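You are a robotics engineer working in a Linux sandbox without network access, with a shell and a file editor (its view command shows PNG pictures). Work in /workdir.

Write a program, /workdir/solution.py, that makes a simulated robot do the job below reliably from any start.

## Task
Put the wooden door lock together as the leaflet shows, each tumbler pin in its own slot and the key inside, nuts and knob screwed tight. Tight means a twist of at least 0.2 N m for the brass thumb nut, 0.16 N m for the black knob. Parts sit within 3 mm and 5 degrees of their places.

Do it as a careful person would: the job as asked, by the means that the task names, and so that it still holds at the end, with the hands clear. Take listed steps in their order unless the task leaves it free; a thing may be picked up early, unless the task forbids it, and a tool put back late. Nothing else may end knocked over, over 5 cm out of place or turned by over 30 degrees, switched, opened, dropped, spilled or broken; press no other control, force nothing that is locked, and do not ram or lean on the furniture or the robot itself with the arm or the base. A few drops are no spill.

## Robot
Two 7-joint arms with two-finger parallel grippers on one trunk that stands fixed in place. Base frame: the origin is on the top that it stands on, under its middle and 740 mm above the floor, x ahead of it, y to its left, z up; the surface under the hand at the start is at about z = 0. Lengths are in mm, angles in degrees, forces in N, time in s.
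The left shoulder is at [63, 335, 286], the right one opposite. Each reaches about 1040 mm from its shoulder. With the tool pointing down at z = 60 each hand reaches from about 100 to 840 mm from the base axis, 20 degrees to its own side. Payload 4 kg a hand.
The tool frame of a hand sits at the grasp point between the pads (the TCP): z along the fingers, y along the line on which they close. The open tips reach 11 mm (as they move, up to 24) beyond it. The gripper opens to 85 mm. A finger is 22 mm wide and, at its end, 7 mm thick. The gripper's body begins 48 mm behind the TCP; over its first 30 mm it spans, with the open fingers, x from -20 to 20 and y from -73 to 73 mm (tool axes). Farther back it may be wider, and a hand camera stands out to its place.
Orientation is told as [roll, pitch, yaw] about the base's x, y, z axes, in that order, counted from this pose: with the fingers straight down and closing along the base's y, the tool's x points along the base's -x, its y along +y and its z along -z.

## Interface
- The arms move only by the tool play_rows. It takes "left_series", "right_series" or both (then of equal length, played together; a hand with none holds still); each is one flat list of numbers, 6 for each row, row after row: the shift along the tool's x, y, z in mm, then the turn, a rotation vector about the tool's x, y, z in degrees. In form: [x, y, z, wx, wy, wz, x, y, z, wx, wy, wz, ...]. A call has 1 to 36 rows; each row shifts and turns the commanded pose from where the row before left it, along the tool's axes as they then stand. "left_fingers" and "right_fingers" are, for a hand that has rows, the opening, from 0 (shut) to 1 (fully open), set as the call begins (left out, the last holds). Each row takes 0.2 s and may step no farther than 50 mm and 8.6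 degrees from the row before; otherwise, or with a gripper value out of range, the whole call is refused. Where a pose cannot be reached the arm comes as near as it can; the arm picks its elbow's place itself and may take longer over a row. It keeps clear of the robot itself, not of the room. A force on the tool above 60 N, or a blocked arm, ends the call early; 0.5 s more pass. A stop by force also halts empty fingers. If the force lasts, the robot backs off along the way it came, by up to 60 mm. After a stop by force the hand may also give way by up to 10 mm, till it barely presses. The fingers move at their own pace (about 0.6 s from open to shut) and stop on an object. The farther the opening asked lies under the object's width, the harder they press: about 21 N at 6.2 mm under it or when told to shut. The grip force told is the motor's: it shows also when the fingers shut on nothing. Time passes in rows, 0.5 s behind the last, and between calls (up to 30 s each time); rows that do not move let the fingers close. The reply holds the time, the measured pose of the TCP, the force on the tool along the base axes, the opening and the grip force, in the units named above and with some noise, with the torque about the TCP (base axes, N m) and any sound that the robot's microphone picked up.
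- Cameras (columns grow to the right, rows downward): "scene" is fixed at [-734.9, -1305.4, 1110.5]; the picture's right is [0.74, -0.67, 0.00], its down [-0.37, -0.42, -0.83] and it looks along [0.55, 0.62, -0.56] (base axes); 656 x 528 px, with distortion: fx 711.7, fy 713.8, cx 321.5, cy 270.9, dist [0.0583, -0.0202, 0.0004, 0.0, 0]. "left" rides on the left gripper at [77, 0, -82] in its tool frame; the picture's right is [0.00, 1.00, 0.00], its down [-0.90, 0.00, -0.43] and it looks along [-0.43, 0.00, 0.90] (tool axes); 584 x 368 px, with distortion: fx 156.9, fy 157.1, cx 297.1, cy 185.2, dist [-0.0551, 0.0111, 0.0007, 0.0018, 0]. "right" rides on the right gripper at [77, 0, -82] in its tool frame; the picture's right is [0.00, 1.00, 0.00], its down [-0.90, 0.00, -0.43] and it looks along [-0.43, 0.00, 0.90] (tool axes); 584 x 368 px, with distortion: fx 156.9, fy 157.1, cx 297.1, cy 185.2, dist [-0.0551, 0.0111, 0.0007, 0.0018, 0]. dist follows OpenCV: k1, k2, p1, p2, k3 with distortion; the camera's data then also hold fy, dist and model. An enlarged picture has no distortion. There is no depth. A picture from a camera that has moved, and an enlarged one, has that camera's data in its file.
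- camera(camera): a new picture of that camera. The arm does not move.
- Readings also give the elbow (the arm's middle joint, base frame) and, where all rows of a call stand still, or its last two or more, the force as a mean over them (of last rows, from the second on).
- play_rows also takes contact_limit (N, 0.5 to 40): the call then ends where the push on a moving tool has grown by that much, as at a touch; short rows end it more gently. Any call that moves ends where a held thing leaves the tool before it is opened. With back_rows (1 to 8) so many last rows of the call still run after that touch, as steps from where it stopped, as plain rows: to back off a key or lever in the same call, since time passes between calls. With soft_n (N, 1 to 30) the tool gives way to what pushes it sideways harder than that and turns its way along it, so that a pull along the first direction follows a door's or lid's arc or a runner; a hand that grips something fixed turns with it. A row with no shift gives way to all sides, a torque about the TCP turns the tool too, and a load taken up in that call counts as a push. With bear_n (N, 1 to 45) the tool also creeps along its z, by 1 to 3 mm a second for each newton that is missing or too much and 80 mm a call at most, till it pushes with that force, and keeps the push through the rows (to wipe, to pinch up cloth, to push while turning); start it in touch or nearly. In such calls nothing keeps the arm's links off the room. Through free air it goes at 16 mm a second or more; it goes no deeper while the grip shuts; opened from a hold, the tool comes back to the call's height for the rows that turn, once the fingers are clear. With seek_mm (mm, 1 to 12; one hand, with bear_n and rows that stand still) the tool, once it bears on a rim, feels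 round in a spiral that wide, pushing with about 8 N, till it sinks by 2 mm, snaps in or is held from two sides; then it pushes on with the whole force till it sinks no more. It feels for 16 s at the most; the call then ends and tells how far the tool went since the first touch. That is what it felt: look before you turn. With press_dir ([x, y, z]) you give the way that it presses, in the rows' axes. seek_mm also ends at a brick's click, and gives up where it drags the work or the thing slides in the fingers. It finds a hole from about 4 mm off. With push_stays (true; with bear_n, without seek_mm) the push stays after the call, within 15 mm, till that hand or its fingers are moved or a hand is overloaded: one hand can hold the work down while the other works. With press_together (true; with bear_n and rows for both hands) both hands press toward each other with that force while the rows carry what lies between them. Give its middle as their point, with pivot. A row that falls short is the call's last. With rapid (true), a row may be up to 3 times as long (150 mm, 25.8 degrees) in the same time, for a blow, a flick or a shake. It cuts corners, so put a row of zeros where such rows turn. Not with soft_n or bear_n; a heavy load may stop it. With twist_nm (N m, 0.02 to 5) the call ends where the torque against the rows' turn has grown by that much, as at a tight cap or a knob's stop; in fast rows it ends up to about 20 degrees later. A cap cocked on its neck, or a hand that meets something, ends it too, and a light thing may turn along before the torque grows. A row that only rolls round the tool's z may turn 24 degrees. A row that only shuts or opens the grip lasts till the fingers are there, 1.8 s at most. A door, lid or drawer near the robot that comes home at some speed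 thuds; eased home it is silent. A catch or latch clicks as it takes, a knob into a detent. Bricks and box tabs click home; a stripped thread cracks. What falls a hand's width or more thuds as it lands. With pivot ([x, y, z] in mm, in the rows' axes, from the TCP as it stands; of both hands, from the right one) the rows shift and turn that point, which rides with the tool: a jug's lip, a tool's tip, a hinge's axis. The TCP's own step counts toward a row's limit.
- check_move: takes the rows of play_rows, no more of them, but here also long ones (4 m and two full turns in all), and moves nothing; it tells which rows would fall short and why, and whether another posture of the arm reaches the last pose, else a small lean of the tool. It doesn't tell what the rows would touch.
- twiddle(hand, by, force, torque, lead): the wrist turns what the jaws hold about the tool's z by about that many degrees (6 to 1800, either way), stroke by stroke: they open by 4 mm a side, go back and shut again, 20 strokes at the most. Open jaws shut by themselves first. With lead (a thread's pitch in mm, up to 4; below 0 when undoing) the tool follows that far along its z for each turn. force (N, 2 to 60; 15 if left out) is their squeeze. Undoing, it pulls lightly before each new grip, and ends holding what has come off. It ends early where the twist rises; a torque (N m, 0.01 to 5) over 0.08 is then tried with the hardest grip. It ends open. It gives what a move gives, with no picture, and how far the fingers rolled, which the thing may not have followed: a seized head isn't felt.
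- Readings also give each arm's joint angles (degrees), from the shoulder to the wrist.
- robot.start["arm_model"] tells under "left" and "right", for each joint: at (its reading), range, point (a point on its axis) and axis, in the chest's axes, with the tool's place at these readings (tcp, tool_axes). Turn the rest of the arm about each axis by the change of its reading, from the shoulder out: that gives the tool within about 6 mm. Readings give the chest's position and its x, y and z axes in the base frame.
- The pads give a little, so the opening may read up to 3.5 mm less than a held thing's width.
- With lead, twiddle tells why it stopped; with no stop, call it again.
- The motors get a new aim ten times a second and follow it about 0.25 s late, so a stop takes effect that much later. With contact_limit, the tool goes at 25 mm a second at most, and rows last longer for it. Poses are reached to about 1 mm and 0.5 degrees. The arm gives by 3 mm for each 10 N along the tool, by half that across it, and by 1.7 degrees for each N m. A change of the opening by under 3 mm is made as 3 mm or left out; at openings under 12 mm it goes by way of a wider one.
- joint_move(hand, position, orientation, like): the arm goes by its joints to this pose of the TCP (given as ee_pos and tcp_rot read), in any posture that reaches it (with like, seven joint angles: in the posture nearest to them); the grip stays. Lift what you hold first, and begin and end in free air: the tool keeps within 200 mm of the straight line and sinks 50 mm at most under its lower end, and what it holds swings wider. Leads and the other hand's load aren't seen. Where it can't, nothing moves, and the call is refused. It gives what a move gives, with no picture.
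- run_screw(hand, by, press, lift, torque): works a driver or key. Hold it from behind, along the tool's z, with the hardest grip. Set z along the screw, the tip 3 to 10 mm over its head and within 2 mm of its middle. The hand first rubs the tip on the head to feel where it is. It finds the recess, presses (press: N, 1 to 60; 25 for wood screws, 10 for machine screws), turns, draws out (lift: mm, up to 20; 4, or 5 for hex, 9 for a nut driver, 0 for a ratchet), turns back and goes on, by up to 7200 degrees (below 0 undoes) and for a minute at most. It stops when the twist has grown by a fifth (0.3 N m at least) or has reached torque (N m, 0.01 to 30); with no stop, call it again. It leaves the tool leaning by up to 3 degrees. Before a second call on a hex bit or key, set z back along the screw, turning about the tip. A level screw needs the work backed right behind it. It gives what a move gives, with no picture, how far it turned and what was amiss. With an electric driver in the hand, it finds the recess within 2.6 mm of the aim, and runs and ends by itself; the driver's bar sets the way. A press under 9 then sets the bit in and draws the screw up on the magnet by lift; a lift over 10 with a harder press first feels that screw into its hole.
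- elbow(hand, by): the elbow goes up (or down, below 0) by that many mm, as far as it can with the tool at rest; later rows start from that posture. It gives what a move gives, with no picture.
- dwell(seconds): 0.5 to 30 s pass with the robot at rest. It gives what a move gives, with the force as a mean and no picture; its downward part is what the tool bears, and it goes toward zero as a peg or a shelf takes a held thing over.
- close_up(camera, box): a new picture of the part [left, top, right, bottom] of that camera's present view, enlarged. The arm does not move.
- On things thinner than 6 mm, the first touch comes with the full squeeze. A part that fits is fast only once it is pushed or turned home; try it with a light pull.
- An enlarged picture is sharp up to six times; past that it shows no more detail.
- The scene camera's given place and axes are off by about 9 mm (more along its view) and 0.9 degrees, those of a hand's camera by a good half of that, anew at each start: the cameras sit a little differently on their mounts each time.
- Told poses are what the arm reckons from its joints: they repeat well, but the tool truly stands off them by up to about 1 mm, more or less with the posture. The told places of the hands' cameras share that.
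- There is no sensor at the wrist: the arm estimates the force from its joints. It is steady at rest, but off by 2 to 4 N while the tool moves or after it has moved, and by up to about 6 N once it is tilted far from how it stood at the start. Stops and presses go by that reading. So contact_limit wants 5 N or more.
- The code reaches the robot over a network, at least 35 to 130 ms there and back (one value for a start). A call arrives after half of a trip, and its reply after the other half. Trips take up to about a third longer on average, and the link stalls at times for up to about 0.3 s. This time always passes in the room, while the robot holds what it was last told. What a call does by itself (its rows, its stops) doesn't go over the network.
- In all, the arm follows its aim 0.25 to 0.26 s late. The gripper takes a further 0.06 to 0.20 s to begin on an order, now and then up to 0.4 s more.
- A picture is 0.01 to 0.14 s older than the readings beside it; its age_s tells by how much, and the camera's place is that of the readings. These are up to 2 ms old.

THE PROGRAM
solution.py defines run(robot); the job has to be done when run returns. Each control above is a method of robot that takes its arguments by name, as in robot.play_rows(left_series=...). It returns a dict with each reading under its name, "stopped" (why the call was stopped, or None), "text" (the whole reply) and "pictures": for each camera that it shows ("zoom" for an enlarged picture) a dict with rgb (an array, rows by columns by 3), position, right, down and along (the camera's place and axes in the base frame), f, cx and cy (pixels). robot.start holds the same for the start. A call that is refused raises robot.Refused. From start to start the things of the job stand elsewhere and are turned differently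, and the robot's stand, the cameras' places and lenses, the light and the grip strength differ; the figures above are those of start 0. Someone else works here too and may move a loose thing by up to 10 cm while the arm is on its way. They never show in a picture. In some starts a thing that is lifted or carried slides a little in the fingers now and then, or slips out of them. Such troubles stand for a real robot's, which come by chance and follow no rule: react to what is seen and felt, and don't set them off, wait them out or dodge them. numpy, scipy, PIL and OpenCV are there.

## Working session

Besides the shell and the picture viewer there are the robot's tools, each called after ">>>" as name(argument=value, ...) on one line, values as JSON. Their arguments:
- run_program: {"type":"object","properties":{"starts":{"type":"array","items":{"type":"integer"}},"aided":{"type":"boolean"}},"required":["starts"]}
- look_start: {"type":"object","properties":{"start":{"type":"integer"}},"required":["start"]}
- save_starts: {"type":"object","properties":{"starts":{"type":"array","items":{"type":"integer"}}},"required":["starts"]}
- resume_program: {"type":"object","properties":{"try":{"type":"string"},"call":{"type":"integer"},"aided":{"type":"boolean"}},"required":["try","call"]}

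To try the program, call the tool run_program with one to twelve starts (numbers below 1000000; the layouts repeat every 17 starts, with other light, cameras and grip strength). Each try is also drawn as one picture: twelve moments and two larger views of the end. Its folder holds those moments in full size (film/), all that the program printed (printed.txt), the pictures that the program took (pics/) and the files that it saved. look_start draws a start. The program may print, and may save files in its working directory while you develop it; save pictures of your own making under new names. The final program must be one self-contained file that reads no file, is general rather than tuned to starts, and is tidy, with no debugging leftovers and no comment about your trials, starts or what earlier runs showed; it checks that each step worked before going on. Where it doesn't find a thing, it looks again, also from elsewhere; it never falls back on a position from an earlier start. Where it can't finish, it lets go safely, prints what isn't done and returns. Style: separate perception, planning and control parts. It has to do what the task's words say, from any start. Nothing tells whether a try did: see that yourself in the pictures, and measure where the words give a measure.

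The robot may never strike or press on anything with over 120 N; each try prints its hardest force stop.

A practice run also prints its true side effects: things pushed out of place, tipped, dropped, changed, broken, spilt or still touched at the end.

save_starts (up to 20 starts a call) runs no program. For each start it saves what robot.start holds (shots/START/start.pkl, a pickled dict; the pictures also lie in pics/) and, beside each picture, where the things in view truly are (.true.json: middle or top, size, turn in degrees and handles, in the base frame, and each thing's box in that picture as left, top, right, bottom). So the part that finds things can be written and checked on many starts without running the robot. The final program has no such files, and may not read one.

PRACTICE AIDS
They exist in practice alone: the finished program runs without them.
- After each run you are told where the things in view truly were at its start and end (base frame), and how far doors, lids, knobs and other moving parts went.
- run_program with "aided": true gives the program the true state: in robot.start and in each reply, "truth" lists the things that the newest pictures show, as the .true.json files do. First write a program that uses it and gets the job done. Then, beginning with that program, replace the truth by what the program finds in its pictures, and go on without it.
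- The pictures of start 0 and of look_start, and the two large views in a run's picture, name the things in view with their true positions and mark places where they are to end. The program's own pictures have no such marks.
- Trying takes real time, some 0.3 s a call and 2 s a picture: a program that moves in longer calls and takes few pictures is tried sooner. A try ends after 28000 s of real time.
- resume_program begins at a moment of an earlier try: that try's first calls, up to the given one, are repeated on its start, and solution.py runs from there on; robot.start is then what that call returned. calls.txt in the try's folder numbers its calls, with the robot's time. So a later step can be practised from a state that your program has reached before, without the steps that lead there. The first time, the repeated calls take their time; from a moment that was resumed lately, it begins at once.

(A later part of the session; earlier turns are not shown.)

View /tmp/rev.png

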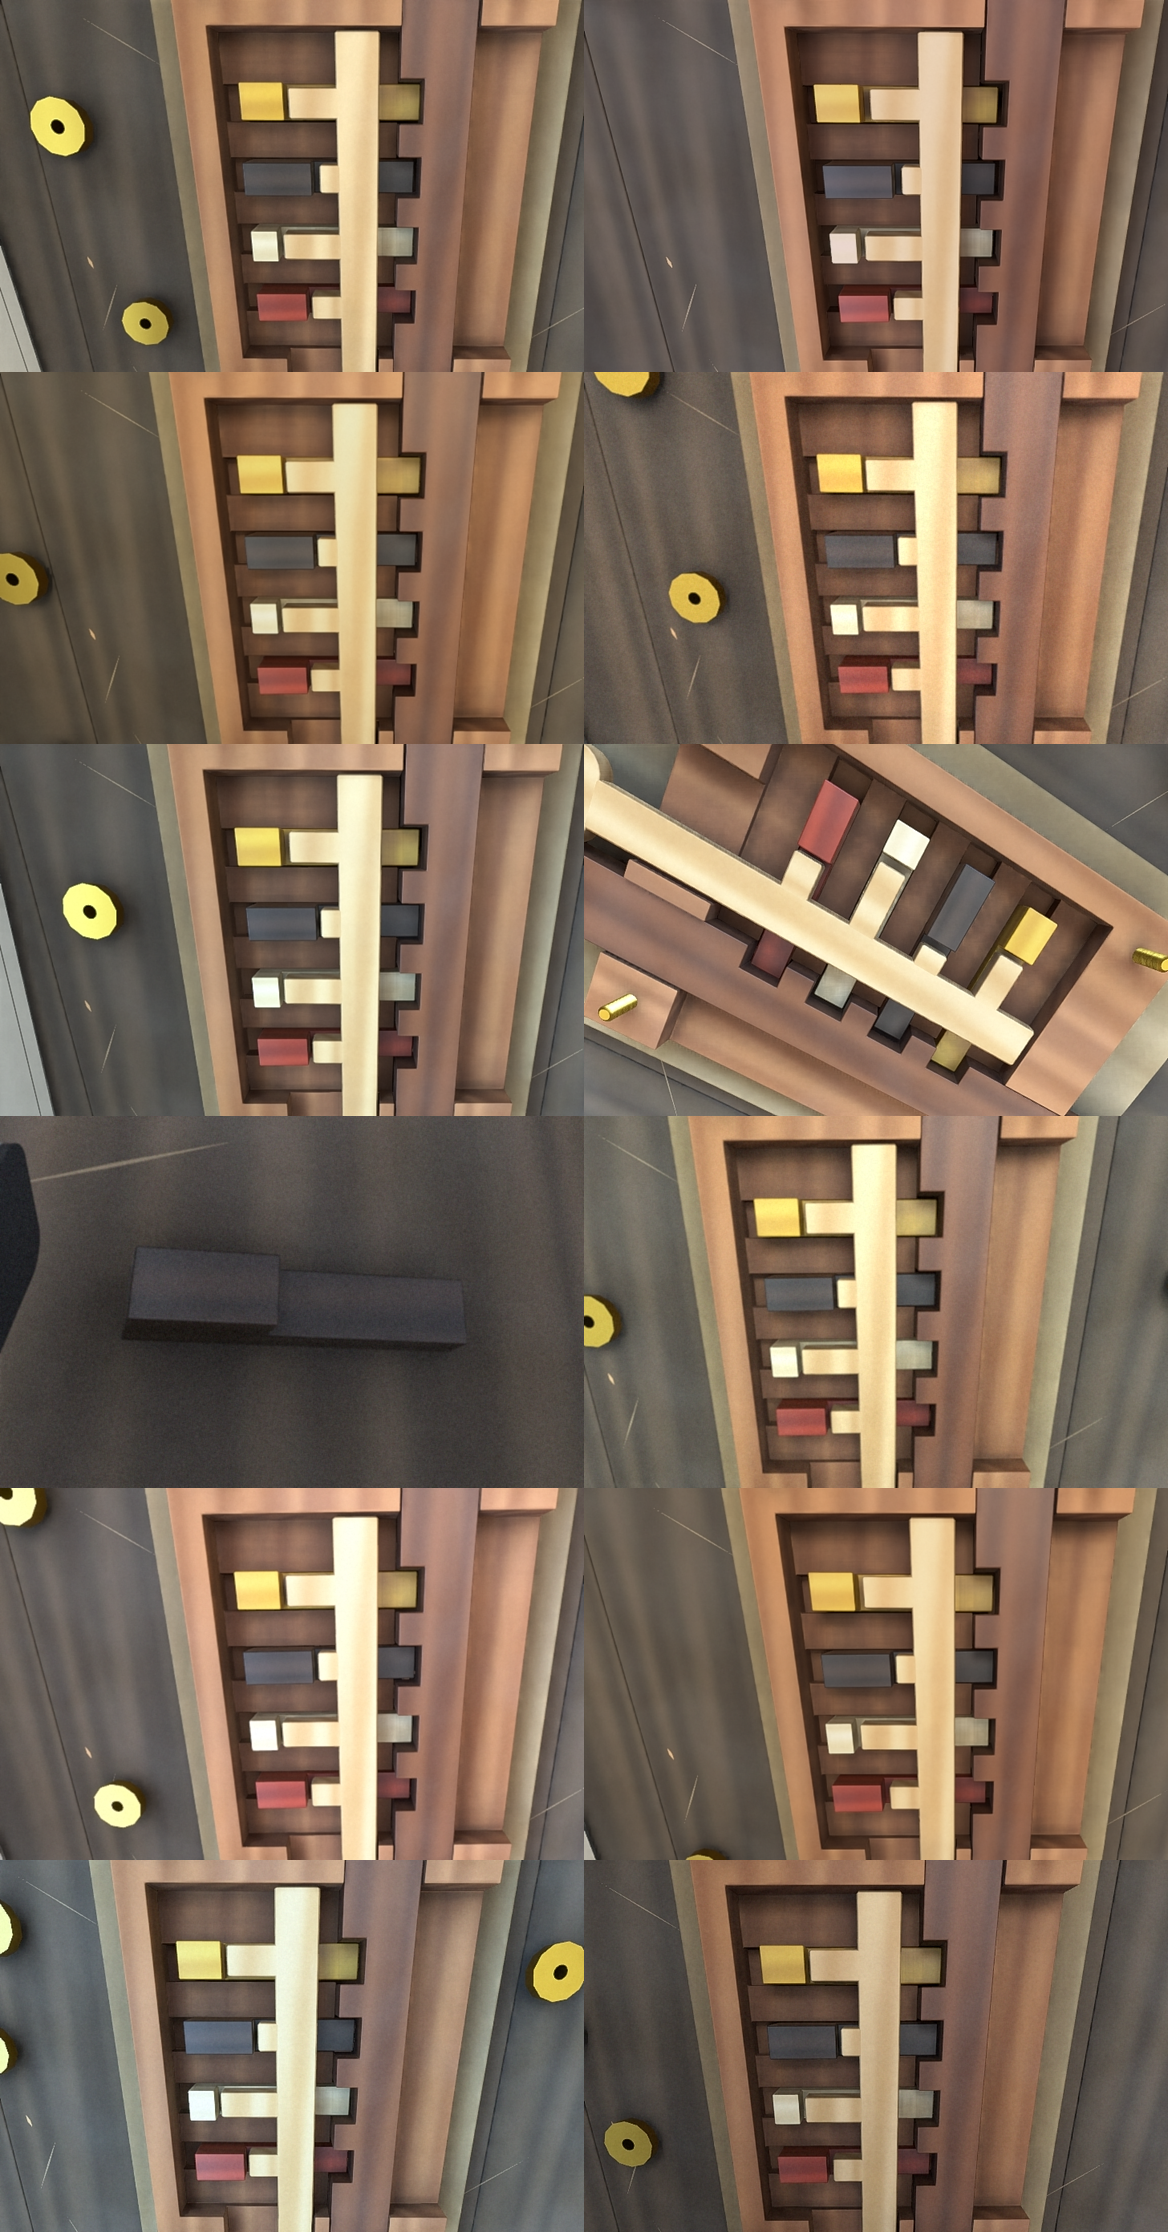

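View /workdir/runs/055_start169/film.png

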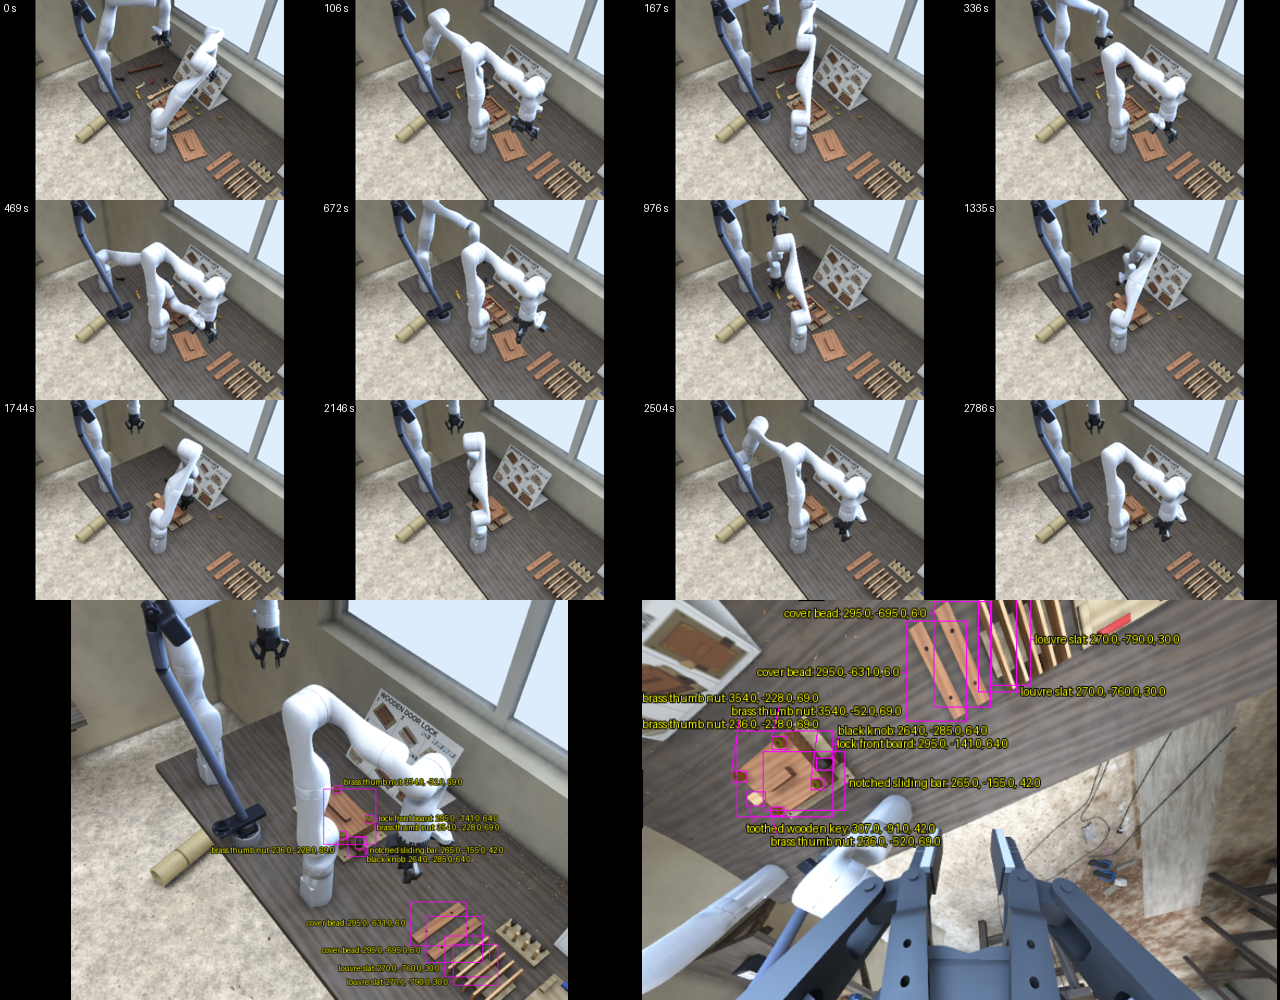

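```bash
cd /workdir; cat dev/x_torque.py; grep -n -B3 -A8 twiddle runs/019_start34/solution.py | head -80; cat runs/019_start34/printed.txt | cut -c1-260 | head -60; echo; grep -n -i twiddle runs/010_start0/printed.txt | head
```

```text
import numpy as np
SIDE='right'; AT=(404,-152)
def run(robot):
    def say(*a): print(*a,file=open('log.txt','a'))
    def go(rows,f=None,**kw):
        kw[SIDE+'_series']=sum(([0,0,0,0,0,a] for a in rows),[])
        if f is not None: kw[SIDE+'_fingers']=f
        r=robot.play_rows(**kw)
        for l in r['text'].split('\n'):
            if 'heard' in l: say(l)
        return r
    def yaw(name,r=None):
        t=[t for t in robot.camera(camera=SIDE)['truth'] if 'nut' in t['name'] and np.hypot(t['centre'][0]-AT[0],t['centre'][1]-AT[1])<5]
        say(name,[(x['yaw'],x['centre'][2]) for x in t], r and (r['stopped'] or '')[30:90], r and r[SIDE+'_tcp_rot'][2], r and r[SIDE+'_grip_width'])
    def opn(): go([0],36/85)
    def shut(): go([0],0)
    opn(); yaw('as left')
    for k in range(2):
        shut(); r=go([20]*3); opn(); yaw('blind fast',r); go([-20]*3)
    for k in range(2):
        shut(); r=go([-20]*3); opn(); yaw('undone',r); go([20]*3)
        for tq in (None,0.1,0.15,0.2,0.25,0.3,0.4):
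            r=robot.twiddle(hand=SIDE,by=90,**({'torque':tq} if tq else {})); yaw(f'twiddle {tq}',r); say('   ',[l[:330] for l in r['text'].split('\n') if not l.startswith(('left','right','time','chest'))])
20-    for k in range(2):
21-        shut(); r=go([-20]*3); opn(); yaw('undone',r); go([20]*3)
22-        for tq in (None,0.1,0.15,0.2,0.25,0.3,0.4):
23:            r=robot.twiddle(hand=SIDE,by=90,**({'torque':tq} if tq else {})); yaw(f'twiddle {tq}',r); say('   ',[l[:330] for l in r['text'].split('\n') if not l.startswith(('left','right','time','chest'))])
```

```bash
cd /workdir; cat dev/mkresume.py; cat src/ZZ_debug.py; cat dev/t_gauge.py | head -40; ls runs/051_start141 runs/050_start141 runs/049_start141; cat runs/049_start141/printed.txt | cut -c1-200 | head -60
```

```text
# usage: mkresume.py RUN STATE [file with extra code that may use job, shop, scout, handling]
import sys,base64,subprocess,textwrap
subprocess.run('/workdir/build.sh')
blob=base64.b64encode(open(f'/workdir/runs/{sys.argv[1]}/st/{sys.argv[2]}.pkl','rb').read()).decode()
body=open(sys.argv[3]).read() if len(sys.argv)>3 else 'if handling: handling.back_out()\njob.assemble()\njob.withdraw()\n'
open('/workdir/solution.py','w').write(open('/workdir/dev/prog.py').read()+f'''

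def run(robot):
    import base64
    job, handling = load_state(robot, pickle.loads(base64.b64decode("{blob}")))
    shop, scout = job.shop, job.scout
'''+textwrap.indent(body,'    '))


import pickle, time, os, sys
np.set_printoptions(suppress=True, precision=2, linewidth=200)
_LINK = []
def note(*a):
    t = _LINK[0].readings["time_s"] if _LINK else 0
    with open("log.txt", "a") as f:
        print(f"{t:7.1f} #{_CALLS[0]}", *[np.round(x, 2) if isinstance(x, (float, np.floating)) else x for x in a], file=f)
def pack(p):
    return dict(rgb=p.rgb, f=p.lens.focal[0], cx=p.lens.centre[0], cy=p.lens.centre[1], tool=p.tool, mount=p.camera.mount, opening=p.opening)
def unpack(d):
    cam = Camera.__new__(Camera); cam.mount = d["mount"]; cam.told_mount = d["mount"]; cam.lens = Lens(d)
    e = d["tool"] @ d["mount"]
    return Picture(dict(d, position=e[:3, 3], right=e[:3, 0], down=e[:3, 1], along=e[:3, 2]), cam, d["tool"][:3, 3], d.get("opening", 85))
_N = [0]
def keep(name, pictures, **more):
    _N[0] += 1
    os.makedirs("k", exist_ok=True)
    pickle.dump(dict(more, pictures=[pack(p) for p in pictures], truth=_LINK[0].readings.get("truth")), open(f"k/{_N[0]:03d}_{name}.pkl", "wb"))
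    note("kept", f"{_N[0]:03d}_{name}")
def show(pose):
    t = to_twist(pose)
    return "[%.2f %.2f %.2f | %.2f %.2f %.2f]" % tuple(t)

_CALLS = [0]
def heard(control, reply):
    _CALLS[0] += 1
    for line in reply.get("text", "").split("\n"):
        if any(w in line.lower() for w in ("sound", "heard", "thud", "click", "crack")):
            note("  HEARD", line)

def save_state(shop, handling=None):
    os.makedirs("st", exist_ok=True)
    start = {k: v for k, v in shop.link.robot.start.items() if k != "pictures"}
    start["pictures"] = {s: dict(shop.link.robot.start["pictures"][s], rgb=np.zeros((368, 584, 0), np.uint8)) for s in shop.arms}
    d = dict(start=start, readings={k: v for k, v in shop.link.readings.items() if k != "pictures"}, lock=shop.lock, leaflet=shop.leaflet, bench=shop.bench, parks={a.side: j for a, j in shop.parks.items()},
             mounts={s: a.camera.mount for s, a in shop.arms.items()}, aims={s: a.aim for s, a in shop.arms.items()},
             parts=[(p.pose, next((i for i, s in enumerate(SEATS) if s is p.seat), None)) for p in shop.parts], calls=_CALLS[0])
    if handling:
        T = handling.transfer
        d["handling"] = (T.side, shop.parts.index(T.part), T.width, tuple(T.pick), tuple(T.put), next((i for i, s in enumerate(SEATS) if s is T.seat), None), handling.held, handling.opening)
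    pickle.dump(d, open(f"st/{_CALLS[0]:04d}{'h' if handling else ''}.pkl", "wb"))

def load_state(robot, d):
    class Proxy:
        start = d["start"]
        def __getattr__(self, name): return getattr(robot, name)
    job = Job(Proxy()); shop = job.shop
    shop.link.readings.update(d["readings"]); _CALLS[0] = d["calls"]
    shop.lock, shop.leaflet, shop.bench = d["lock"], d["leaflet"], d["bench"]
    for s, a in shop.arms.items():
        shop.parks[a], a.camera.mount, a.aim = d["parks"][s], d["mounts"][s], d["aims"][s]
    for p, (pose, i) in zip(shop.parts, d["parts"]):
        p.pose, p.seat = pose, None if i is None else SEATS[i]
    handling = None
    if "handling" in d:
        side, k, width, pick, put, i, held, opening = d["handling"]
        handling = Handling(shop, job.scout, Transfer(0, side, shop.parts[k], width, Access(*pick), Access(*put), None if i is None else SEATS[i]))
        handling.held, handling.opening = held, opening
    return job, handling

FAULTS = 0.0
_RNG = np.random.default_rng()
_DROPS = Counter()
def inject(h):
    """Practice only: let the part fall somewhere along its way."""
    name = h.part.kind.name
    if h.seat is None or _DROPS[name] >= (2 if name == "nut" else 1) or _RNG.random() > FAULTS:
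        return
    _DROPS[name] += 1
    arm, put = h.arm, h.transfer.put
    router = Router(h.shop.room(arm, parked=False), arm.joints, put.posture, arm.opening, h.load())
    way = [arm.joints] + next(router.ways())
    at = _RNG.uniform(0.35, 1.0) * (len(way) - 1); i = min(int(at), len(way) - 2)
    for stop in way[1:i + 1] + [way[i] + (at - i) * (way[i + 1] - way[i])]:
        arm.swing_to(stop)
    tilted = lifted(arm.aim, _RNG.uniform(5, 40)) @ spin(_RNG.normal(size=3) * (1, 1, 0), 9.0 if h.part.kind.shape.radius < 60 else 3.0)
    if router.room.hand_clearance(tilted, 60, h.load()) > 8 and arm.kinematics.stretch(tilted) < 700:
        arm.move(tilted)
    arm.set_fingers(min(85, h.transfer.width + 8)); arm.set_fingers(0)
    raise Setback("INJECTED drop")

def true_of(kind, place):
    word = {"front board": "front board", "bar": "sliding bar", "key": "key", "nut": "nut", "knob": "knob"}.get(kind.name, kind.name.replace(" pin", " tumbler"))
    T = [t for t in _LINK[0].readings.get("truth") or [] if word in t["name"]]
    T = sorted(T, key=lambda t: norm(np.array(t["centre"][:2]) - place[:2]))[:1]
    return [{k: v for k, v in t.items() if k not in ("name", "box", "size", "handles", "boxes")} for t in T]

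def true_yaw(s):
    if "truth" not in _LINK[0].robot.start: return ""
    T = [t for t in _LINK[0].call("camera", camera=s.arm.side).get("truth") or [] if ("nut" in t["name"] or "knob" in t["name"]) and norm(np.array(t["centre"][:2]) - s.point[:2]) < 6]
    return "true yaw %s z %s" % (T[0]["yaw"], T[0]["centre"][2]) if T else "unseen"
import re,glob,sys,numpy as np
np.set_printoptions(precision=2,suppress=True,linewidth=200)
rows=[]
for f in sorted(glob.glob(f'/workdir/runs/{sys.argv[1]}*/log.txt')):
    felt=[]
    for l in open(f):
        if 'felt' in l: felt.append(np.array(re.findall(r'\[([^]]*)\]',l)[0].split(),float)); grip=float(l.split()[-2])
        if 'GAUGE' in l:
            w=l.split(); tw=float(w[3]); T=felt[-1]-(felt[-1].mean()-tw)
            rows.append((f.split('/')[-2],w[4],float(w[5]),float(w[8]),tw,T,grip))
loose,tight=[],[]
for i,r in enumerate(rows):
    nxt=rows[i+1] if i+1<len(rows) else None; prv=rows[i-1]
    same=lambda o: o and o[0]==r[0] and o[1]==r[1] and o[2]==r[2] and abs(o[3]-r[3])<13
    (tight if same(nxt) or same(prv) else loose).append(r)
for name,stat in dict(mean=np.mean, **{f'win{k}':(lambda T,k=k: np.convolve(T,np.ones(k)/k,'valid').max()) for k in (2,3,4,5,6)}, top4=lambda T:np.sort(T)[-4:].mean()).items():
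    L=np.array([stat(r[5]) for r in loose]); 
    W=np.array([stat(r[5]) for r in tight if r[6]<24 and r[1]=='nut']); S=np.array([stat(r[5]) for r in tight if r[6]>40])
    print(name,'loose n',len(L),'%.3f sd %.3f'%(L.mean(),L.std()),np.sort(L)[-3:],'| weak n',len(W),'%.3f sd %.3f'%(W.mean(),W.std()),np.sort(W)[:3],'| strong',S.mean().round(2),S.max().round(2))
runs/049_start141:
calls.txt
film.png
log.txt
printed.txt
solution.py

runs/050_start141:
calls.txt
film.png
log.txt
printed.txt
solution.py

runs/051_start141:
calls.txt
film
film.png
k
log.txt
pics
printed.txt
solution.py
st
Traceback (most recent call last):
  File "solution.py", line 2687, in run
    note("RESULT", s.gauge())
                   ~~~~~~~^^
  File "solution.py", line 1868, in gauge
    self.regrip()
    ~~~~~~~~~~~^^
  File "solution.py", line 1842, in regrip
    raise Setback(f"the {self.transfer.part.kind.name} is off its stud")
<run_path>.Setback: the nut is off its stud
```

```bash
cd /workdir; cat runs/019_start34/log.txt | cut -c1-420 | head -50; echo ----; tail -40 runs/050_start141/solution.py; cat runs/050_start141/log.txt | cut -c1-200 | tail -60
```

```text
as left [(-9.0, 69.0)] None None None
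blind fast [(-18.0, 69.0)]  -92.8 24.8
blind fast [(-18.0, 69.0)]  -92.7 24.8
undone [(-18.0, 69.0)]  26.8 25.9
twiddle None [(-18.0, 69.0)] kes slip, at about 0.55 N m -48.5 38.1
    ['fingers rolled: 18.0', 'strokes: 3', 'stopped: it turns too hard, or the strokes slip, at about 0.55 N m']
twiddle 0.1 [(-18.0, 69.0)]  the torque asked for -48.1 37.6
    ['fingers rolled: 0.0', 'strokes: 2', 'stopped: the twist at the wrist rose to the torque asked for']
twiddle 0.15 [(-18.0, 69.0)]  the torque asked for -46.9 37.6
    ['fingers rolled: 0.0', 'strokes: 2', 'stopped: the twist at the wrist rose to the torque asked for']
twiddle 0.2 [(-18.0, 69.0)]  the torque asked for -46.4 37.6
    ['fingers rolled: 1.0', 'strokes: 2', 'stopped: the twist at the wrist rose to the torque asked for']
twiddle 0.25 [(-30.0, 69.0)]  -136.5 37.6
    ['fingers rolled: 90.0', 'strokes: 2']
twiddle 0.3 [(-30.0, 69.0)]  128.4 37.1
    ['fingers rolled: 90.0', 'strokes: 3']
twiddle 0.4 [(-30.0, 69.0)]  36.5 36.0
    ['fingers rolled: 90.0', 'strokes: 3']
undone [(-16.0, 69.0)]  96.5 24.0
twiddle None [(-17.0, 69.0)]  77.7 38.7
    ['fingers rolled: 89.0', 'strokes: 5']
twiddle 0.1 [(-17.0, 69.0)]  the torque asked for 50.6 39.2
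    ['fingers rolled: 22.0', 'strokes: 2', 'stopped: the twist at the wrist rose to the torque asked for']
twiddle 0.15 [(-17.0, 69.0)]  the torque asked for 48.6 36.0
    ['fingers rolled: 1.0', 'strokes: 2', 'stopped: the twist at the wrist rose to the torque asked for']
twiddle 0.2 [(-17.0, 69.0)]  the torque asked for 49.8 36.0
    ['fingers rolled: 0.0', 'strokes: 2', 'stopped: the twist at the wrist rose to the torque asked for']
twiddle 0.25 [(-17.0, 69.0)]  the torque asked for 47.9 36.0
    ['fingers rolled: 2.0', 'strokes: 2', 'stopped: the twist at the wrist rose to the torque asked for']
twiddle 0.3 [(-17.0, 69.0)]  the torque asked for 47.6 36.0
    ['fingers rolled: 0.0', 'strokes: 2', 'stopped: the twist at the wrist rose to the torque asked for']
twiddle 0.4 [(-19.0, 69.0)]  19.8 36.5
    ['fingers rolled: 90.0', 'strokes: 4']
----
    job = Job(Proxy()); shop, scout = job.shop, job.scout
    shop.link.call("dwell", seconds=0.5)
    for a in shop.arms.values(): a.aim = a.tool
    arm = shop.arms["left"]
    shop.lock = shift(590, -5, 0)
    seat = [s for s in SEATS if s.kind.name == "nut"][3]
    for a in shop.arms.values():
        shop.parks[a] = a.joints
    part = next(p for p in shop.parts if p.kind.name == "nut")
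    start = arm.tool
    holds = [hold_pose(part.kind.grips[0], 0, t) for t in (25, -25)]
    hold = min(holds, key=lambda h: abs(h[2, 0] - start[2, 0]))
    pose = lifted(start, -31) @ inv(hold)
    note("pose", show(pose), place_of(shop.lock @ seat.pose))
    point = np.r_[place_of(pose)[:2], 61.0]
    shop.lock = shift(*(point - place_of(shop.lock @ seat.pose))) @ shop.lock
    part.pose = shop.lock @ seat.pose
    def yaw():
        T = [t for t in shop.link.call("camera", camera="scene").get("truth") or [] if "nut" in t["name"] and norm(np.array(t["centre"][:2]) - point[:2]) < 6]
        note("TRUE", T)
    yaw()
    for h in (hold, hold_pose(part.kind.grips[0], 0, 0)):
        rooms = {"left": shop.room(arm, part)}
        P = Planner(rooms, {s: a.joints for s, a in shop.arms.items()}, part, seat, shop.lock, shop.free_places)
        P.grasps = [Grasp("left", h, 25.5, 0)]
        T = P.resumed()
        note("plan", T.side, T.put.sweep, T.put.posture, T.put.opening, lean(T.put.pose @ T.put.hold))
        tool = T.pick.pose @ T.pick.hold
        shop.travel(arm, T.pick.posture, above(tool, T.pick.rise))
        arm.set_fingers(T.put.opening)
        arm.move(tool, 10)
        s = Screwing(arm, T, point, 0.0)
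        for k in range(2):
            s.__dict__.pop("idle", None)
            note("IDLE", s.idle)
            for _ in range(3):
                note("RESULT", s.gauge())
        arm.set_fingers(T.put.opening)
        arm.move(above(arm.aim, 40), 10)
        yaw()
 1628.8 #88    felt [-0.11  0.19  0.39  0.31  0.33  0.23  0.17  0.2   0.11  0.1  -0.04  0.04] 24.1 25.0
 1628.8 #89 GAUGE 0.129 nut 0.0 true yaw -89.0 z 69.0 peak 0.281
 1628.8 #89 RESULT 0.28
 1642.3 #104    widths [35.6 35.6 35.6 35.6 35.6 35.6 35.6 35.6 35.6 35.6 35.6 35.6] [ 82.  57.  52.  82. -23.  50. -62.]
 1642.3 #104    felt [-0.04 -0.08  0.    0.    0.17 -0.06  0.09 -0.01  0.02  0.   -0.01  0.03] 0.1 25.0
 1644.1 #106   home_in [-1.27 0.36 -0.77 | -0.03 0.40 0.28]
 1657.0 #120    widths [35.6 35.6 35.6 35.6 35.6 35.6 35.6 35.6 35.6 35.6 35.6 35.6] [ 82.  57.  53.  83. -24.  50. -61.]
 1657.0 #120    felt [ 0.05 -0.03  0.01 -0.03  0.02  0.03  0.03 -0.08  0.08  0.04  0.11  0.14] 0.0 25.0
 1657.0 #120 IDLE 0.02
 1658.7 #122   home_in [-1.09 -1.13 -0.35 | -0.02 -0.20 -0.18]
 1672.4 #137    widths [24.5 24.1 24.5 25.2 25.6 25.6 25.9 25.9 25.6 25.6 25.2 24.8] [ 82.  57.  54.  83. -24.  50. -61.]
 1672.4 #137    felt [-0.14  0.22  0.5   0.27  0.26  0.15  0.23  0.23  0.14  0.03  0.04  0.15] 23.8 25.0
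 1672.4 #138 GAUGE 0.153 nut 0.0 true yaw -90.0 z 69.0 peak 0.293
 1672.4 #138 RESULT 0.29
 1686.9 #154    widths [24.5 24.1 24.5 25.2 25.6 25.6 25.9 25.9 25.9 25.6 25.2 24.8] [ 83.  57.  54.  83. -24.  49. -61.]
 1686.9 #154    felt [-0.14  0.32  0.29  0.29  0.16  0.2   0.18  0.13  0.22  0.12  0.08 -0.  ] 23.7 25.0
 1686.9 #155 GAUGE 0.134 nut 0.0 true yaw -91.0 z 69.0 peak 0.246
 1686.9 #155 RESULT 0.25
 1689.3 #157   home_in [-1.38 -0.79 0.06 | 0.11 -0.10 0.19]
 1702.9 #172    widths [24.8 24.1 24.5 24.8 25.2 25.6 25.9 25.9 25.9 25.6 25.2 24.8] [ 83.  57.  53.  83. -24.  49. -61.]
 1702.9 #172    felt [-0.12  0.1   0.3   0.31  0.37  0.21  0.19  0.3   0.24  0.07  0.07 -0.  ] 23.7 25.0
 1702.9 #173 GAUGE 0.151 nut 0.0 true yaw -91.0 z 69.0 peak 0.280
 1702.9 #173 RESULT 0.28
 1705.7 #176 TRUE [{'name': 'brass thumb nut', 'centre': [502.0, -64.0, 69.0], 'size': [26.0, 26.0, 14.0], 'yaw': -91.0, 'tilt': 0, 'foot_top_z': [62.0, 76.0]}]
 1705.7 #176 plan left [120, 120] [41.73 47.67 -0.   69.05  0.   63.28  3.27] 35.5 0.0
 1726.8 #195    widths [36. 36. 36. 36. 36. 36. 36. 36. 36. 36. 36. 36.] [ 50.  50.  16.  71. -14.  61. -59.]
 1726.8 #195    felt [-0.   -0.13 -0.09 -0.07 -0.   -0.17 -0.09 -0.   -0.18 -0.1  -0.08  0.05] 0.0 0.0
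 1739.2 #210    widths [36. 36. 36. 36. 36. 36. 36. 36. 36. 36. 36. 36.] [ 50.  50.  17.  71. -15.  61. -59.]
 1739.2 #210    felt [-0.01 -0.01 -0.13 -0.05 -0.01 -0.08 -0.07 -0.1  -0.1   0.   -0.16 -0.02] 0.1 0.0
 1739.2 #210 IDLE -0.07
 1753.0 #226    widths [24.8 24.1 24.5 24.8 25.2 25.6 25.6 25.9 25.6 25.6 25.2 24.8] [ 50.  50.  16.  71. -14.  60. -59.]
 1753.0 #226    felt [-0.16  0.14  0.25  0.2   0.3   0.18  0.18  0.06  0.02 -0.01 -0.03 -0.05] 23.6 0.0
 1753.0 #227 GAUGE 0.156 nut 0.0 true yaw -92.0 z 69.0 peak 0.298
 1753.0 #227 RESULT 0.3
 1767.5 #243    widths [24.8 24.5 24.1 24.8 25.2 25.6 25.6 25.9 25.9 25.6 25.2 24.8] [ 50.  50.  16.  71. -15.  61. -59.]
 1767.5 #243    felt [-0.08 -0.03  0.15  0.22  0.2   0.12  0.27  0.02  0.08  0.04 -0.05 -0.09] 23.7 0.0
 1767.5 #244 GAUGE 0.136 nut 0.0 true yaw -93.0 z 69.0 peak 0.268
 1767.5 #244 RESULT 0.27
 1783.0 #260    widths [24.8 24.5 24.1 24.5 25.2 25.6 25.6 25.9 25.9 25.6 25.6 24.8] [ 50.  50.  17.  71. -15.  61. -58.]
 1783.0 #260    felt [-0.09  0.02  0.21  0.3   0.26  0.15  0.09  0.12 -0.02  0.02 -0.04 -0.08] 24.5 0.0
 1783.0 #261 GAUGE 0.144 nut 0.0 true yaw -93.0 z 69.0 peak 0.296
 1783.0 #261 RESULT 0.3
 1796.8 #276    widths [36. 36. 36. 36. 36. 36. 36. 36. 36. 36. 36. 36.] [ 50.  50.  16.  71. -14.  61. -59.]
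 1796.8 #276    felt [-0.01 -0.03 -0.06  0.   -0.1  -0.05 -0.08 -0.06  0.01 -0.11 -0.03  0.08] 0.0 0.0
 1809.2 #291    widths [36. 36. 36. 36. 36. 36. 36. 36. 36. 36. 36. 36.] [ 50.  50.  17.  71. -15.  60. -58.]
 1809.2 #291    felt [-0.07  0.06  0.01 -0.11 -0.1  -0.   -0.09 -0.13 -0.15 -0.09 -0.06 -0.08] 0.2 0.0
 1809.2 #291 IDLE -0.05
 1823.5 #307    widths [24.8 24.5 24.1 24.5 25.2 25.2 25.6 25.9 25.9 25.6 25.6 25.2] [ 50.  50.  17.  71. -15.  60. -59.]
 1823.5 #307    felt [-0.03 -0.11  0.24  0.39  0.23  0.25  0.15  0.07  0.07  0.05  0.07  0.04] 23.6 0.0
 1823.5 #308 GAUGE 0.171 nut 0.0 true yaw -94.0 z 69.0 peak 0.329
 1823.5 #308 RESULT 0.33
 1838.5 #324    widths [24.8 24.5 24.1 24.5 24.8 25.2 25.6 25.9 25.9 25.6 25.6 25.2] [ 50.  50.  17.  72. -15.  60. -58.]
 1838.5 #324    felt [-0.03 -0.03  0.18  0.37  0.27  0.35  0.29  0.19  0.09  0.18  0.08  0.02] 23.3 0.0
 1838.5 #325 GAUGE 0.214 nut 0.0 true yaw -95.0 z 68.0 peak 0.371
 1838.5 #325 RESULT 0.37
 1852.7 #341    widths [25.2 24.5 24.1 24.5 24.8 25.2 25.6 25.6 25.9 25.6 25.6 25.2] [ 50.  50.  16.  71. -14.  60. -59.]
 1852.7 #341    felt [ 0.11 -0.01  0.18  0.28  0.27  0.09  0.17  0.14  0.09  0.13  0.1   0.05] 23.8 0.0
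 1852.7 #342 GAUGE 0.184 nut 0.0 true yaw -95.0 z 68.0 peak 0.255
 1852.7 #342 RESULT 0.25
 1855.3 #345 TRUE [{'name': 'brass thumb nut', 'centre': [502.0, -64.0, 68.0], 'size': [26.0, 26.0, 14.0], 'yaw': -95.0, 'tilt': 0, 'foot_top_z': [61.0, 75.0]}]
```

```bash
cd /workdir; python - <<'EOF'
import re,glob,numpy as np,collections
# twist against grip force, from the dev logs that are left
D=collections.defaultdict(list)
for f in sorted(glob.glob('runs/0[3-5]*/log.txt')):
    grip=None
    for l in open(f):
        if ' felt ' in l:
            try: grip=float(l.split()[-2]); tilt=float(l.split()[-1])
            except: pass
        if 'GAUGE' in l and 'peak' in l and grip:
            w=l.split(); D[(f.split('/')[1],w[4])].append((grip,float(w[-1]),float(w[3])))
rows=[]
for (run,kind),v in D.items():
    v=np.array(v); t=v[v[:,2]>0.1]
    if kind=='nut' and len(t): rows.append((np.median(v[:,0]),run,len(t),t[:,1].mean(),t[:,1].std(),t[:,1].min()))
for r in sorted(rows): print('%.1f %s n%d peak %.3f sd %.3f min %.3f'%r)
EOF
```

```text
20.9 037_start101 n15 peak 0.290 sd 0.049 min 0.200
21.7 044_start117 n19 peak 0.256 sd 0.034 min 0.188
22.7 034_start38 n12 peak 0.307 sd 0.065 min 0.208
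22.8 034_start76 n15 peak 0.276 sd 0.053 min 0.199
22.8 038_start115 n65 peak 0.265 sd 0.044 min 0.138
23.7 050_start141 n12 peak 0.291 sd 0.033 min 0.246
23.8 051_start141 n25 peak 0.302 sd 0.046 min 0.198
23.8 038_start114 n13 peak 0.307 sd 0.087 min 0.169
23.9 037_start102 n15 peak 0.273 sd 0.034 min 0.227
24.8 051_start148 n22 peak 0.293 sd 0.051 min 0.218
25.7 045_start136 n12 peak 0.320 sd 0.044 min 0.245
25.8 038_start105 n18 peak 0.307 sd 0.099 min 0.157
25.9 045_start128 n10 peak 0.301 sd 0.063 min 0.222
25.9 038_start104 n12 peak 0.351 sd 0.080 min 0.227
25.9 045_start138 n12 peak 0.301 sd 0.037 min 0.198
25.9 045_start134 n12 peak 0.346 sd 0.032 min 0.286
26.9 044_start123 n13 peak 0.301 sd 0.062 min 0.187
27.7 045_start135 n12 peak 0.374 sd 0.048 min 0.278
27.9 044_start126 n12 peak 0.380 sd 0.043 min 0.324
28.9 044_start122 n12 peak 0.356 sd 0.045 min 0.292
29.6 044_start119 n12 peak 0.340 sd 0.066 min 0.240
29.8 045_start133 n10 peak 0.350 sd 0.047 min 0.261
29.9 034_start70 n12 peak 0.313 sd 0.031 min 0.251
30.7 034_start68 n13 peak 0.384 sd 0.085 min 0.221
30.8 044_start127 n12 peak 0.340 sd 0.080 min 0.170
30.9 034_start73 n9 peak 0.383 sd 0.066 min 0.291
30.9 035_start73 n3 peak 0.323 sd 0.037 min 0.271
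31.7 037_start96 n12 peak 0.398 sd 0.049 min 0.331
31.8 051_start140 n24 peak 0.416 sd 0.043 min 0.311
31.8 038_start112 n12 peak 0.389 sd 0.031 min 0.345
31.9 037_start97 n12 peak 0.407 sd 0.042 min 0.321
32.8 044_start121 n12 peak 0.404 sd 0.054 min 0.327
32.8 051_start151 n24 peak 0.446 sd 0.048 min 0.339
33.7 045_start139 n12 peak 0.404 sd 0.052 min 0.353
33.9 037_start93 n12 peak 0.398 sd 0.071 min 0.271
35.7 037_start95 n12 peak 0.437 sd 0.035 min 0.372
35.8 034_start79 n12 peak 0.427 sd 0.078 min 0.269
35.8 038_start111 n12 peak 0.425 sd 0.047 min 0.326
35.8 045_start131 n12 peak 0.415 sd 0.041 min 0.341
38.5 041_start107 n1 peak 0.207 sd 0.000 min 0.207
38.7 037_start103 n12 peak 0.489 sd 0.090 min 0.335
38.7 038_start107 n12 peak 0.424 sd 0.061 min 0.364
38.8 038_start108 n12 peak 0.518 sd 0.056 min 0.410
38.8 044_start124 n12 peak 0.419 sd 0.072 min 0.325
39.6 045_start130 n12 peak 0.442 sd 0.095 min 0.164
39.8 044_start120 n12 peak 0.480 sd 0.064 min 0.368
40.8 037_start98 n12 peak 0.495 sd 0.071 min 0.391
40.8 038_start109 n12 peak 0.491 sd 0.066 min 0.399
40.8 038_start113 n12 peak 0.479 sd 0.131 min 0.238
40.8 045_start132 n12 peak 0.431 sd 0.080 min 0.286
41.5 037_start99 n12 peak 0.488 sd 0.081 min 0.357
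41.8 037_start94 n12 peak 0.515 sd 0.050 min 0.431
41.8 037_start92 n12 peak 0.508 sd 0.089 min 0.302
42.0 038_start106 n12 peak 0.532 sd 0.080 min 0.309
42.6 044_start125 n12 peak 0.544 sd 0.085 min 0.417
42.7 044_start116 n12 peak 0.554 sd 0.070 min 0.443
42.8 044_start118 n13 peak 0.429 sd 0.085 min 0.169
42.9 045_start129 n12 peak 0.516 sd 0.068 min 0.352
43.8 045_start137 n12 peak 0.473 sd 0.082 min 0.352
```

```bash
cd /workdir; python - <<'EOF'
import itertools
C=[l.split() for l in open('runs/055_start169/calls.txt')]
for k,g in itertools.groupby(C[520:],key=lambda c:c[3]):
    g=list(g)
    if len(g)>30: 
        i=int(g[-1][0]); print(k,g[0][0],g[-1][0],g[0][1],g[-1][1],[(c[0],c[1]) for c in C[i-8:i+1]])
EOF
grep -E 'GAUGE|stroke' runs/051_start148/log.txt | cut -c1-110 | head -70
```

```text
play_rows 535 686 1128.9 1346.8 [('679', '1339.0'), ('680', '1339.8'), ('681', '1340.6'), ('682', '1341.3'), ('683', '1342.3'), ('684', '1344.5'), ('685', '1345.8'), ('686', '1346.8'), ('687', '1346.9')]
play_rows 710 893 1392.9 1642.2 [('886', '1633.4'), ('887', '1634.1'), ('888', '1634.9'), ('889', '1636.4'), ('890', '1638.1'), ('891', '1639.8'), ('892', '1641.2'), ('893', '1642.2'), ('894', '1642.2')]
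play_rows 914 1151 1680.4 1968.2 [('1144', '1960.8'), ('1145', '1961.6'), ('1146', '1962.4'), ('1147', '1963.1'), ('1148', '1964.1'), ('1149', '1965.8'), ('1150', '1967.2'), ('1151', '1968.2'), ('1152', '1968.2')]
play_rows 1160 1259 1981.7 2072.2 [('1252', '2063.8'), ('1253', '2064.5'), ('1254', '2065.3'), ('1255', '2066.1'), ('1256', '2067.8'), ('1257', '2069.9'), ('1258', '2071.3'), ('1259', '2072.2'), ('1260', '2072.3')]
play_rows 1281 1517 2104.7 2399.6 [('1510', '2391.9'), ('1511', '2392.7'), ('1512', '2393.4'), ('1513', '2394.4'), ('1514', '2395.4'), ('1515', '2397.3'), ('1516', '2398.6'), ('1517', '2399.6'), ('1518', '2399.7')]
play_rows 1527 1658 2415.5 2534.8 [('1651', '2526.7'), ('1652', '2527.4'), ('1653', '2528.2'), ('1654', '2529.7'), ('1655', '2530.7'), ('1656', '2532.4'), ('1657', '2533.8'), ('1658', '2534.8'), ('1659', '2534.8')]
play_rows 1679 1844 2564.1 2781.2 [('1837', '2772.2'), ('1838', '2773.7'), ('1839', '2774.4'), ('1840', '2776.0'), ('1841', '2776.9'), ('1842', '2778.7'), ('1843', '2780.0'), ('1844', '2781.2'), ('1845', '2781.3')]
  468.3 #266 stroke 120 False 5.47
  482.6 #272 stroke 240 False 4.81
  497.8 #277 stroke 240 False 4.14
  511.5 #282 stroke 240 False 3.47
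  524.5 #287 stroke 240 False 2.81
  537.8 #293 stroke 240 False 2.14
  553.8 #298 stroke 240 False 1.48
  567.5 #304 stroke 240 False 0.81
  581.5 #309 stroke 240 False 0.14
  594.2 #315 stroke 151 True -0.28
  634.6 #362 GAUGE 0.160 nut -0.28 true yaw -60.0 z 69.0 peak 0.281
  649.8 #379 GAUGE 0.198 nut -0.28 true yaw -62.0 z 69.0 peak 0.348
  664.9 #396 GAUGE 0.194 nut -0.28 true yaw -63.0 z 69.0 peak 0.301
  686.4 #411 stroke 1 True 0.7
  726.6 #458 GAUGE 0.134 nut 0.7 true yaw -64.0 z 69.0 peak 0.294
  740.9 #475 GAUGE 0.232 nut 0.7 true yaw -64.0 z 69.0 peak 0.335
  755.5 #492 GAUGE 0.154 nut 0.7 true yaw -65.0 z 69.0 peak 0.289
  800.8 #518 stroke 64 True 5.66
  841.1 #565 GAUGE 0.010 nut 5.66 true yaw -131.0 z 74.0 peak 0.039
  850.1 #570 stroke 240 False 4.86
  862.5 #575 stroke 240 False 4.19
  874.7 #580 stroke 240 False 3.53
  889.3 #586 stroke 240 False 2.86
  903.9 #591 stroke 240 False 2.19
  917.8 #596 stroke 240 False 1.53
  931.1 #602 stroke 240 False 0.86
  943.5 #607 stroke 240 False 0.19
  956.0 #612 stroke 181 True -0.31
  972.1 #629 GAUGE 0.287 nut -0.31 true yaw -36.0 z 69.0 peak 0.439
  987.0 #646 GAUGE 0.094 nut -0.31 true yaw -37.0 z 69.0 peak 0.270
 1000.8 #663 GAUGE 0.087 nut -0.31 true yaw -38.0 z 69.0 peak 0.224
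 1016.9 #676 stroke 32 True 0.19
 1056.9 #723 GAUGE 0.151 nut 0.19 true yaw -39.0 z 69.0 peak 0.297
 1070.5 #740 GAUGE 0.124 nut 0.19 true yaw -39.0 z 69.0 peak 0.283
 1083.9 #757 GAUGE 0.110 nut 0.19 true yaw -40.0 z 69.0 peak 0.233
 1123.6 #782 stroke 120 False 5.61
 1137.1 #788 stroke 240 False 4.94
 1149.7 #793 stroke 240 False 4.27
 1162.8 #798 stroke 240 False 3.61
 1176.4 #804 stroke 241 False 2.94
 1189.6 #809 stroke 241 False 2.27
 1202.8 #814 stroke 241 False 1.6
 1216.8 #820 stroke 240 False 0.94
 1230.9 #825 stroke 240 False 0.27
 1243.9 #831 stroke 130 True -0.09
 1283.0 #878 GAUGE 0.148 nut -0.09 true yaw -23.0 z 69.0 peak 0.245
 1297.0 #895 GAUGE 0.222 nut -0.09 true yaw -27.0 z 69.0 peak 0.389
 1311.5 #912 GAUGE 0.156 nut -0.09 true yaw -28.0 z 69.0 peak 0.284
 1334.6 #926 stroke 120 False -0.01
 1377.1 #973 GAUGE 0.165 nut -0.01 true yaw -29.0 z 69.0 peak 0.322
 1391.8 #990 GAUGE 0.119 nut -0.01 true yaw -30.0 z 69.0 peak 0.266
 1406.2 #1007 GAUGE 0.120 nut -0.01 true yaw -30.0 z 69.0 peak 0.218
 1436.5 #1032 stroke 120 False 6.07
 1456.5 #1038 stroke 144 True 5.67
 1500.5 #1086 GAUGE -0.073 nut 5.67 true yaw -11.0 z 74.0 peak -0.036
 1515.7 #1091 stroke 240 False 4.87
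 1538.9 #1096 stroke 240 False 4.2
 1558.3 #1102 stroke 177 True 3.71
 1576.0 #1119 GAUGE 0.052 nut 3.71 true yaw 36.0 z 72.0 peak 0.127
 1584.9 #1125 stroke 44 True 3.45
 1599.4 #1142 GAUGE -0.052 nut 3.45 true yaw -56.0 z 72.0 peak 0.001
 1609.6 #1147 stroke 124 True 2.98
 1625.9 #1164 GAUGE -0.061 nut 2.98 true yaw 133.0 z 71.0 peak 0.007
 1639.6 #1169 stroke 240 False 2.18
 1655.9 #1174 stroke 119 True 1.85
 1671.8 #1191 GAUGE -0.051 nut 1.85 true yaw 96.0 z 70.0 peak 0.015
 1679.1 #1196 stroke 50 True 1.58
 1693.4 #1213 GAUGE -0.017 nut 1.58 true yaw -11.0 z 70.0 peak 0.029
 1707.7 #1218 stroke 241 False 0.77
 1727.7 #1224 stroke 193 True 0.24
```

```bash
cd /workdir; cat > dev/x_torque2.py <<'EOF'
import numpy as np
def run(robot):
    def say(*a): print(*a,file=open('log.txt','a'))
    S=robot.start
    SIDE=min(('left','right'),key=lambda s:S[s+'_ee_pos'][2]); AT=S[SIDE+'_ee_pos'][:2]
    say(SIDE,S[SIDE+'_ee_pos'],S[SIDE+'_tcp_rot'],S[SIDE+'_grip_width'],S[SIDE+'_gripper_force'],S[SIDE+'_joint angles'])
    def go(rows,f=None,**kw):
        kw[SIDE+'_series']=sum(([0,0,0,0,0,a] for a in rows),[])
        if f is not None: kw[SIDE+'_fingers']=f
        r=robot.play_rows(**kw)
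        for l in r['text'].split('\n'):
            if 'heard' in l: say(l)
        return r
    def yaw(name,r=None):
        t=[t for t in robot.camera(camera=SIDE)['truth'] if 'nut' in t['name'] and np.hypot(t['centre'][0]-AT[0],t['centre'][1]-AT[1])<8]
        say(name,[(x['yaw'],x['centre'][2]) for x in t], r and (r['stopped'] or '')[:90], r and r[SIDE+'_tcp_rot'][2], r and r[SIDE+'_grip_width'], r and r[SIDE+'_gripper_force'], r and r[SIDE+'_ft_torque'][2])
    def opn(): go([0],36/85)
    def shut(): go([0],0)
    opn(); yaw('as left')
    for k in range(3):
        go([-12]*4); shut()
        for _ in range(12): r=go([4])
        opn(); yaw('slow',r)
    for step in (12,12,24,24,24):
        go([-12]*4); shut(); r=go([step]*(48//step)); opn(); yaw(f'fast {step}',r)
    for k in range(3):
        go([-12]*4); shut(); r=go([24,24],rapid=True); opn(); yaw('rapid',r)
    for k in range(3):
        go([-12]*4)
        r=robot.twiddle(hand=SIDE,by=48,force=60,torque=0.5); yaw('twiddle',r); say('   ',[l[:200] for l in r['text'].split('\n') if not l.startswith(('left','right','time','chest'))])
EOF
cp dev/x_torque2.py solution.py
```

```text
(no output)
```

>>> resume_program(try="055_start169", call=1147, aided=true)

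```text
start 169: the program ran to its end; ended at 2073 s after 99 calls; force stops 0; side effects: none; picture: runs/056_start169/film.png
truly, at the start (base frame, mm): notched sliding bar middle [428.0, 344.0, 18.0], turned -14.0 degrees; red tumbler pin middle [388.0, 188.0, 12.0], turned 132.0 degrees; cream tumbler pin middle [273.0, 191.0, 12.0], turned -88.0 degrees; black tumbler pin middle [189.0, 354.0, 12.0], turned -143.0 degrees; yellow tumbler pin middle [204.0, 120.0, 12.0], turned -14.0 degrees; toothed wooden key middle [364.0, 57.0, 6.0], turned -1.0 degrees; lock front board middle [222.0, -434.0, 15.0], turned 73.0 degrees; brass thumb nut middle [546.0, -389.0, 7.0], turned -87.0 degrees; brass thumb nut middle [486.0, -149.0, 7.0], turned -160.0 degrees; brass thumb nut middle [473.0, -232.0, 7.0], turned 10.0 degrees; brass thumb nut middle [443.0, -280.0, 7.0], turned 180.0 degrees; black knob middle [472.0, 129.0, 16.0], turned -54.0 degrees; lock leaflet middle [631.0, -89.0, 133.0], turned -91.0 degrees
truly, at the end (base frame, mm): notched sliding bar middle [265.0, -155.0, 42.0], turned -90.0 degrees; red tumbler pin middle [310.0, -95.0, 36.0], turned -90.0 degrees; cream tumbler pin middle [310.0, -125.0, 36.0], turned -90.0 degrees; black tumbler pin middle [311.0, -155.0, 36.0], turned -90.0 degrees; yellow tumbler pin middle [311.0, -185.0, 36.0], turned -90.0 degrees; toothed wooden key middle [307.0, -91.0, 42.0], turned -90.0 degrees; lock front board middle [295.0, -141.0, 64.0], turned 90.0 degrees; brass thumb nut middle [546.0, -389.0, 7.0], turned -87.0 degrees; brass thumb nut middle [236.0, -228.0, 69.0], turned 157.0 degrees; brass thumb nut middle [354.0, -52.0, 69.0], turned 33.0 degrees; brass thumb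 nut middle [354.0, -228.0, 69.0], turned 174.0 degrees; black knob middle [472.0, 129.0, 16.0], turned -54.0 degrees; lock leaflet middle [631.0, -89.0, 133.0], turned -91.0 degrees; cover bead middle [295.0, -631.0, 6.0], turned 0.0 degrees
```

```bash
cd /workdir; cp dev/final_053.py solution.py; cat $(ls -d runs/056*)/log.txt
```

```text
right [353.5, -228.3, 87.0] [-0.2, -0.1, -92.3] 25.9 24.4 [-0.6, 25.4, -25.3, 128.3, 21.2, 30.3, 46.6]
as left [(176.0, 69.0)] None None None None None
slow [(176.0, 69.0)]  -92.3 25.9 23.9 0.52
slow [(175.0, 69.0)]  -92.6 25.9 24.4 0.36
slow [(175.0, 69.0)]  -92.5 25.9 24.4 0.36
fast 12 [(175.0, 69.0)]  -92.8 25.9 23.6 0.39
fast 12 [(174.0, 69.0)]  -92.8 25.9 23.4 0.22
fast 24 [(174.0, 69.0)]  -92.9 25.9 23.6 0.36
fast 24 [(174.0, 69.0)]  -92.9 25.9 23.8 0.27
fast 24 [(174.0, 69.0)]  -92.5 25.9 23.5 0.37
rapid [(174.0, 69.0)]  -92.9 25.9 23.3 0.31
rapid [(174.0, 69.0)]  -92.7 25.9 23.7 0.21
rapid [(174.0, 69.0)]  -92.5 25.9 23.9 0.38
twiddle [(174.0, 69.0)]  -92.7 38.9 0.0 0.38
    ['fingers rolled: 48.0', 'strokes: 1']
twiddle [(174.0, 69.0)]  -93.0 38.9 0.1 0.32
    ['fingers rolled: 48.0', 'strokes: 1']
twiddle [(174.0, 69.0)]  -92.6 38.9 0.0 0.12
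    ['fingers rolled: 48.0', 'strokes: 1']
```

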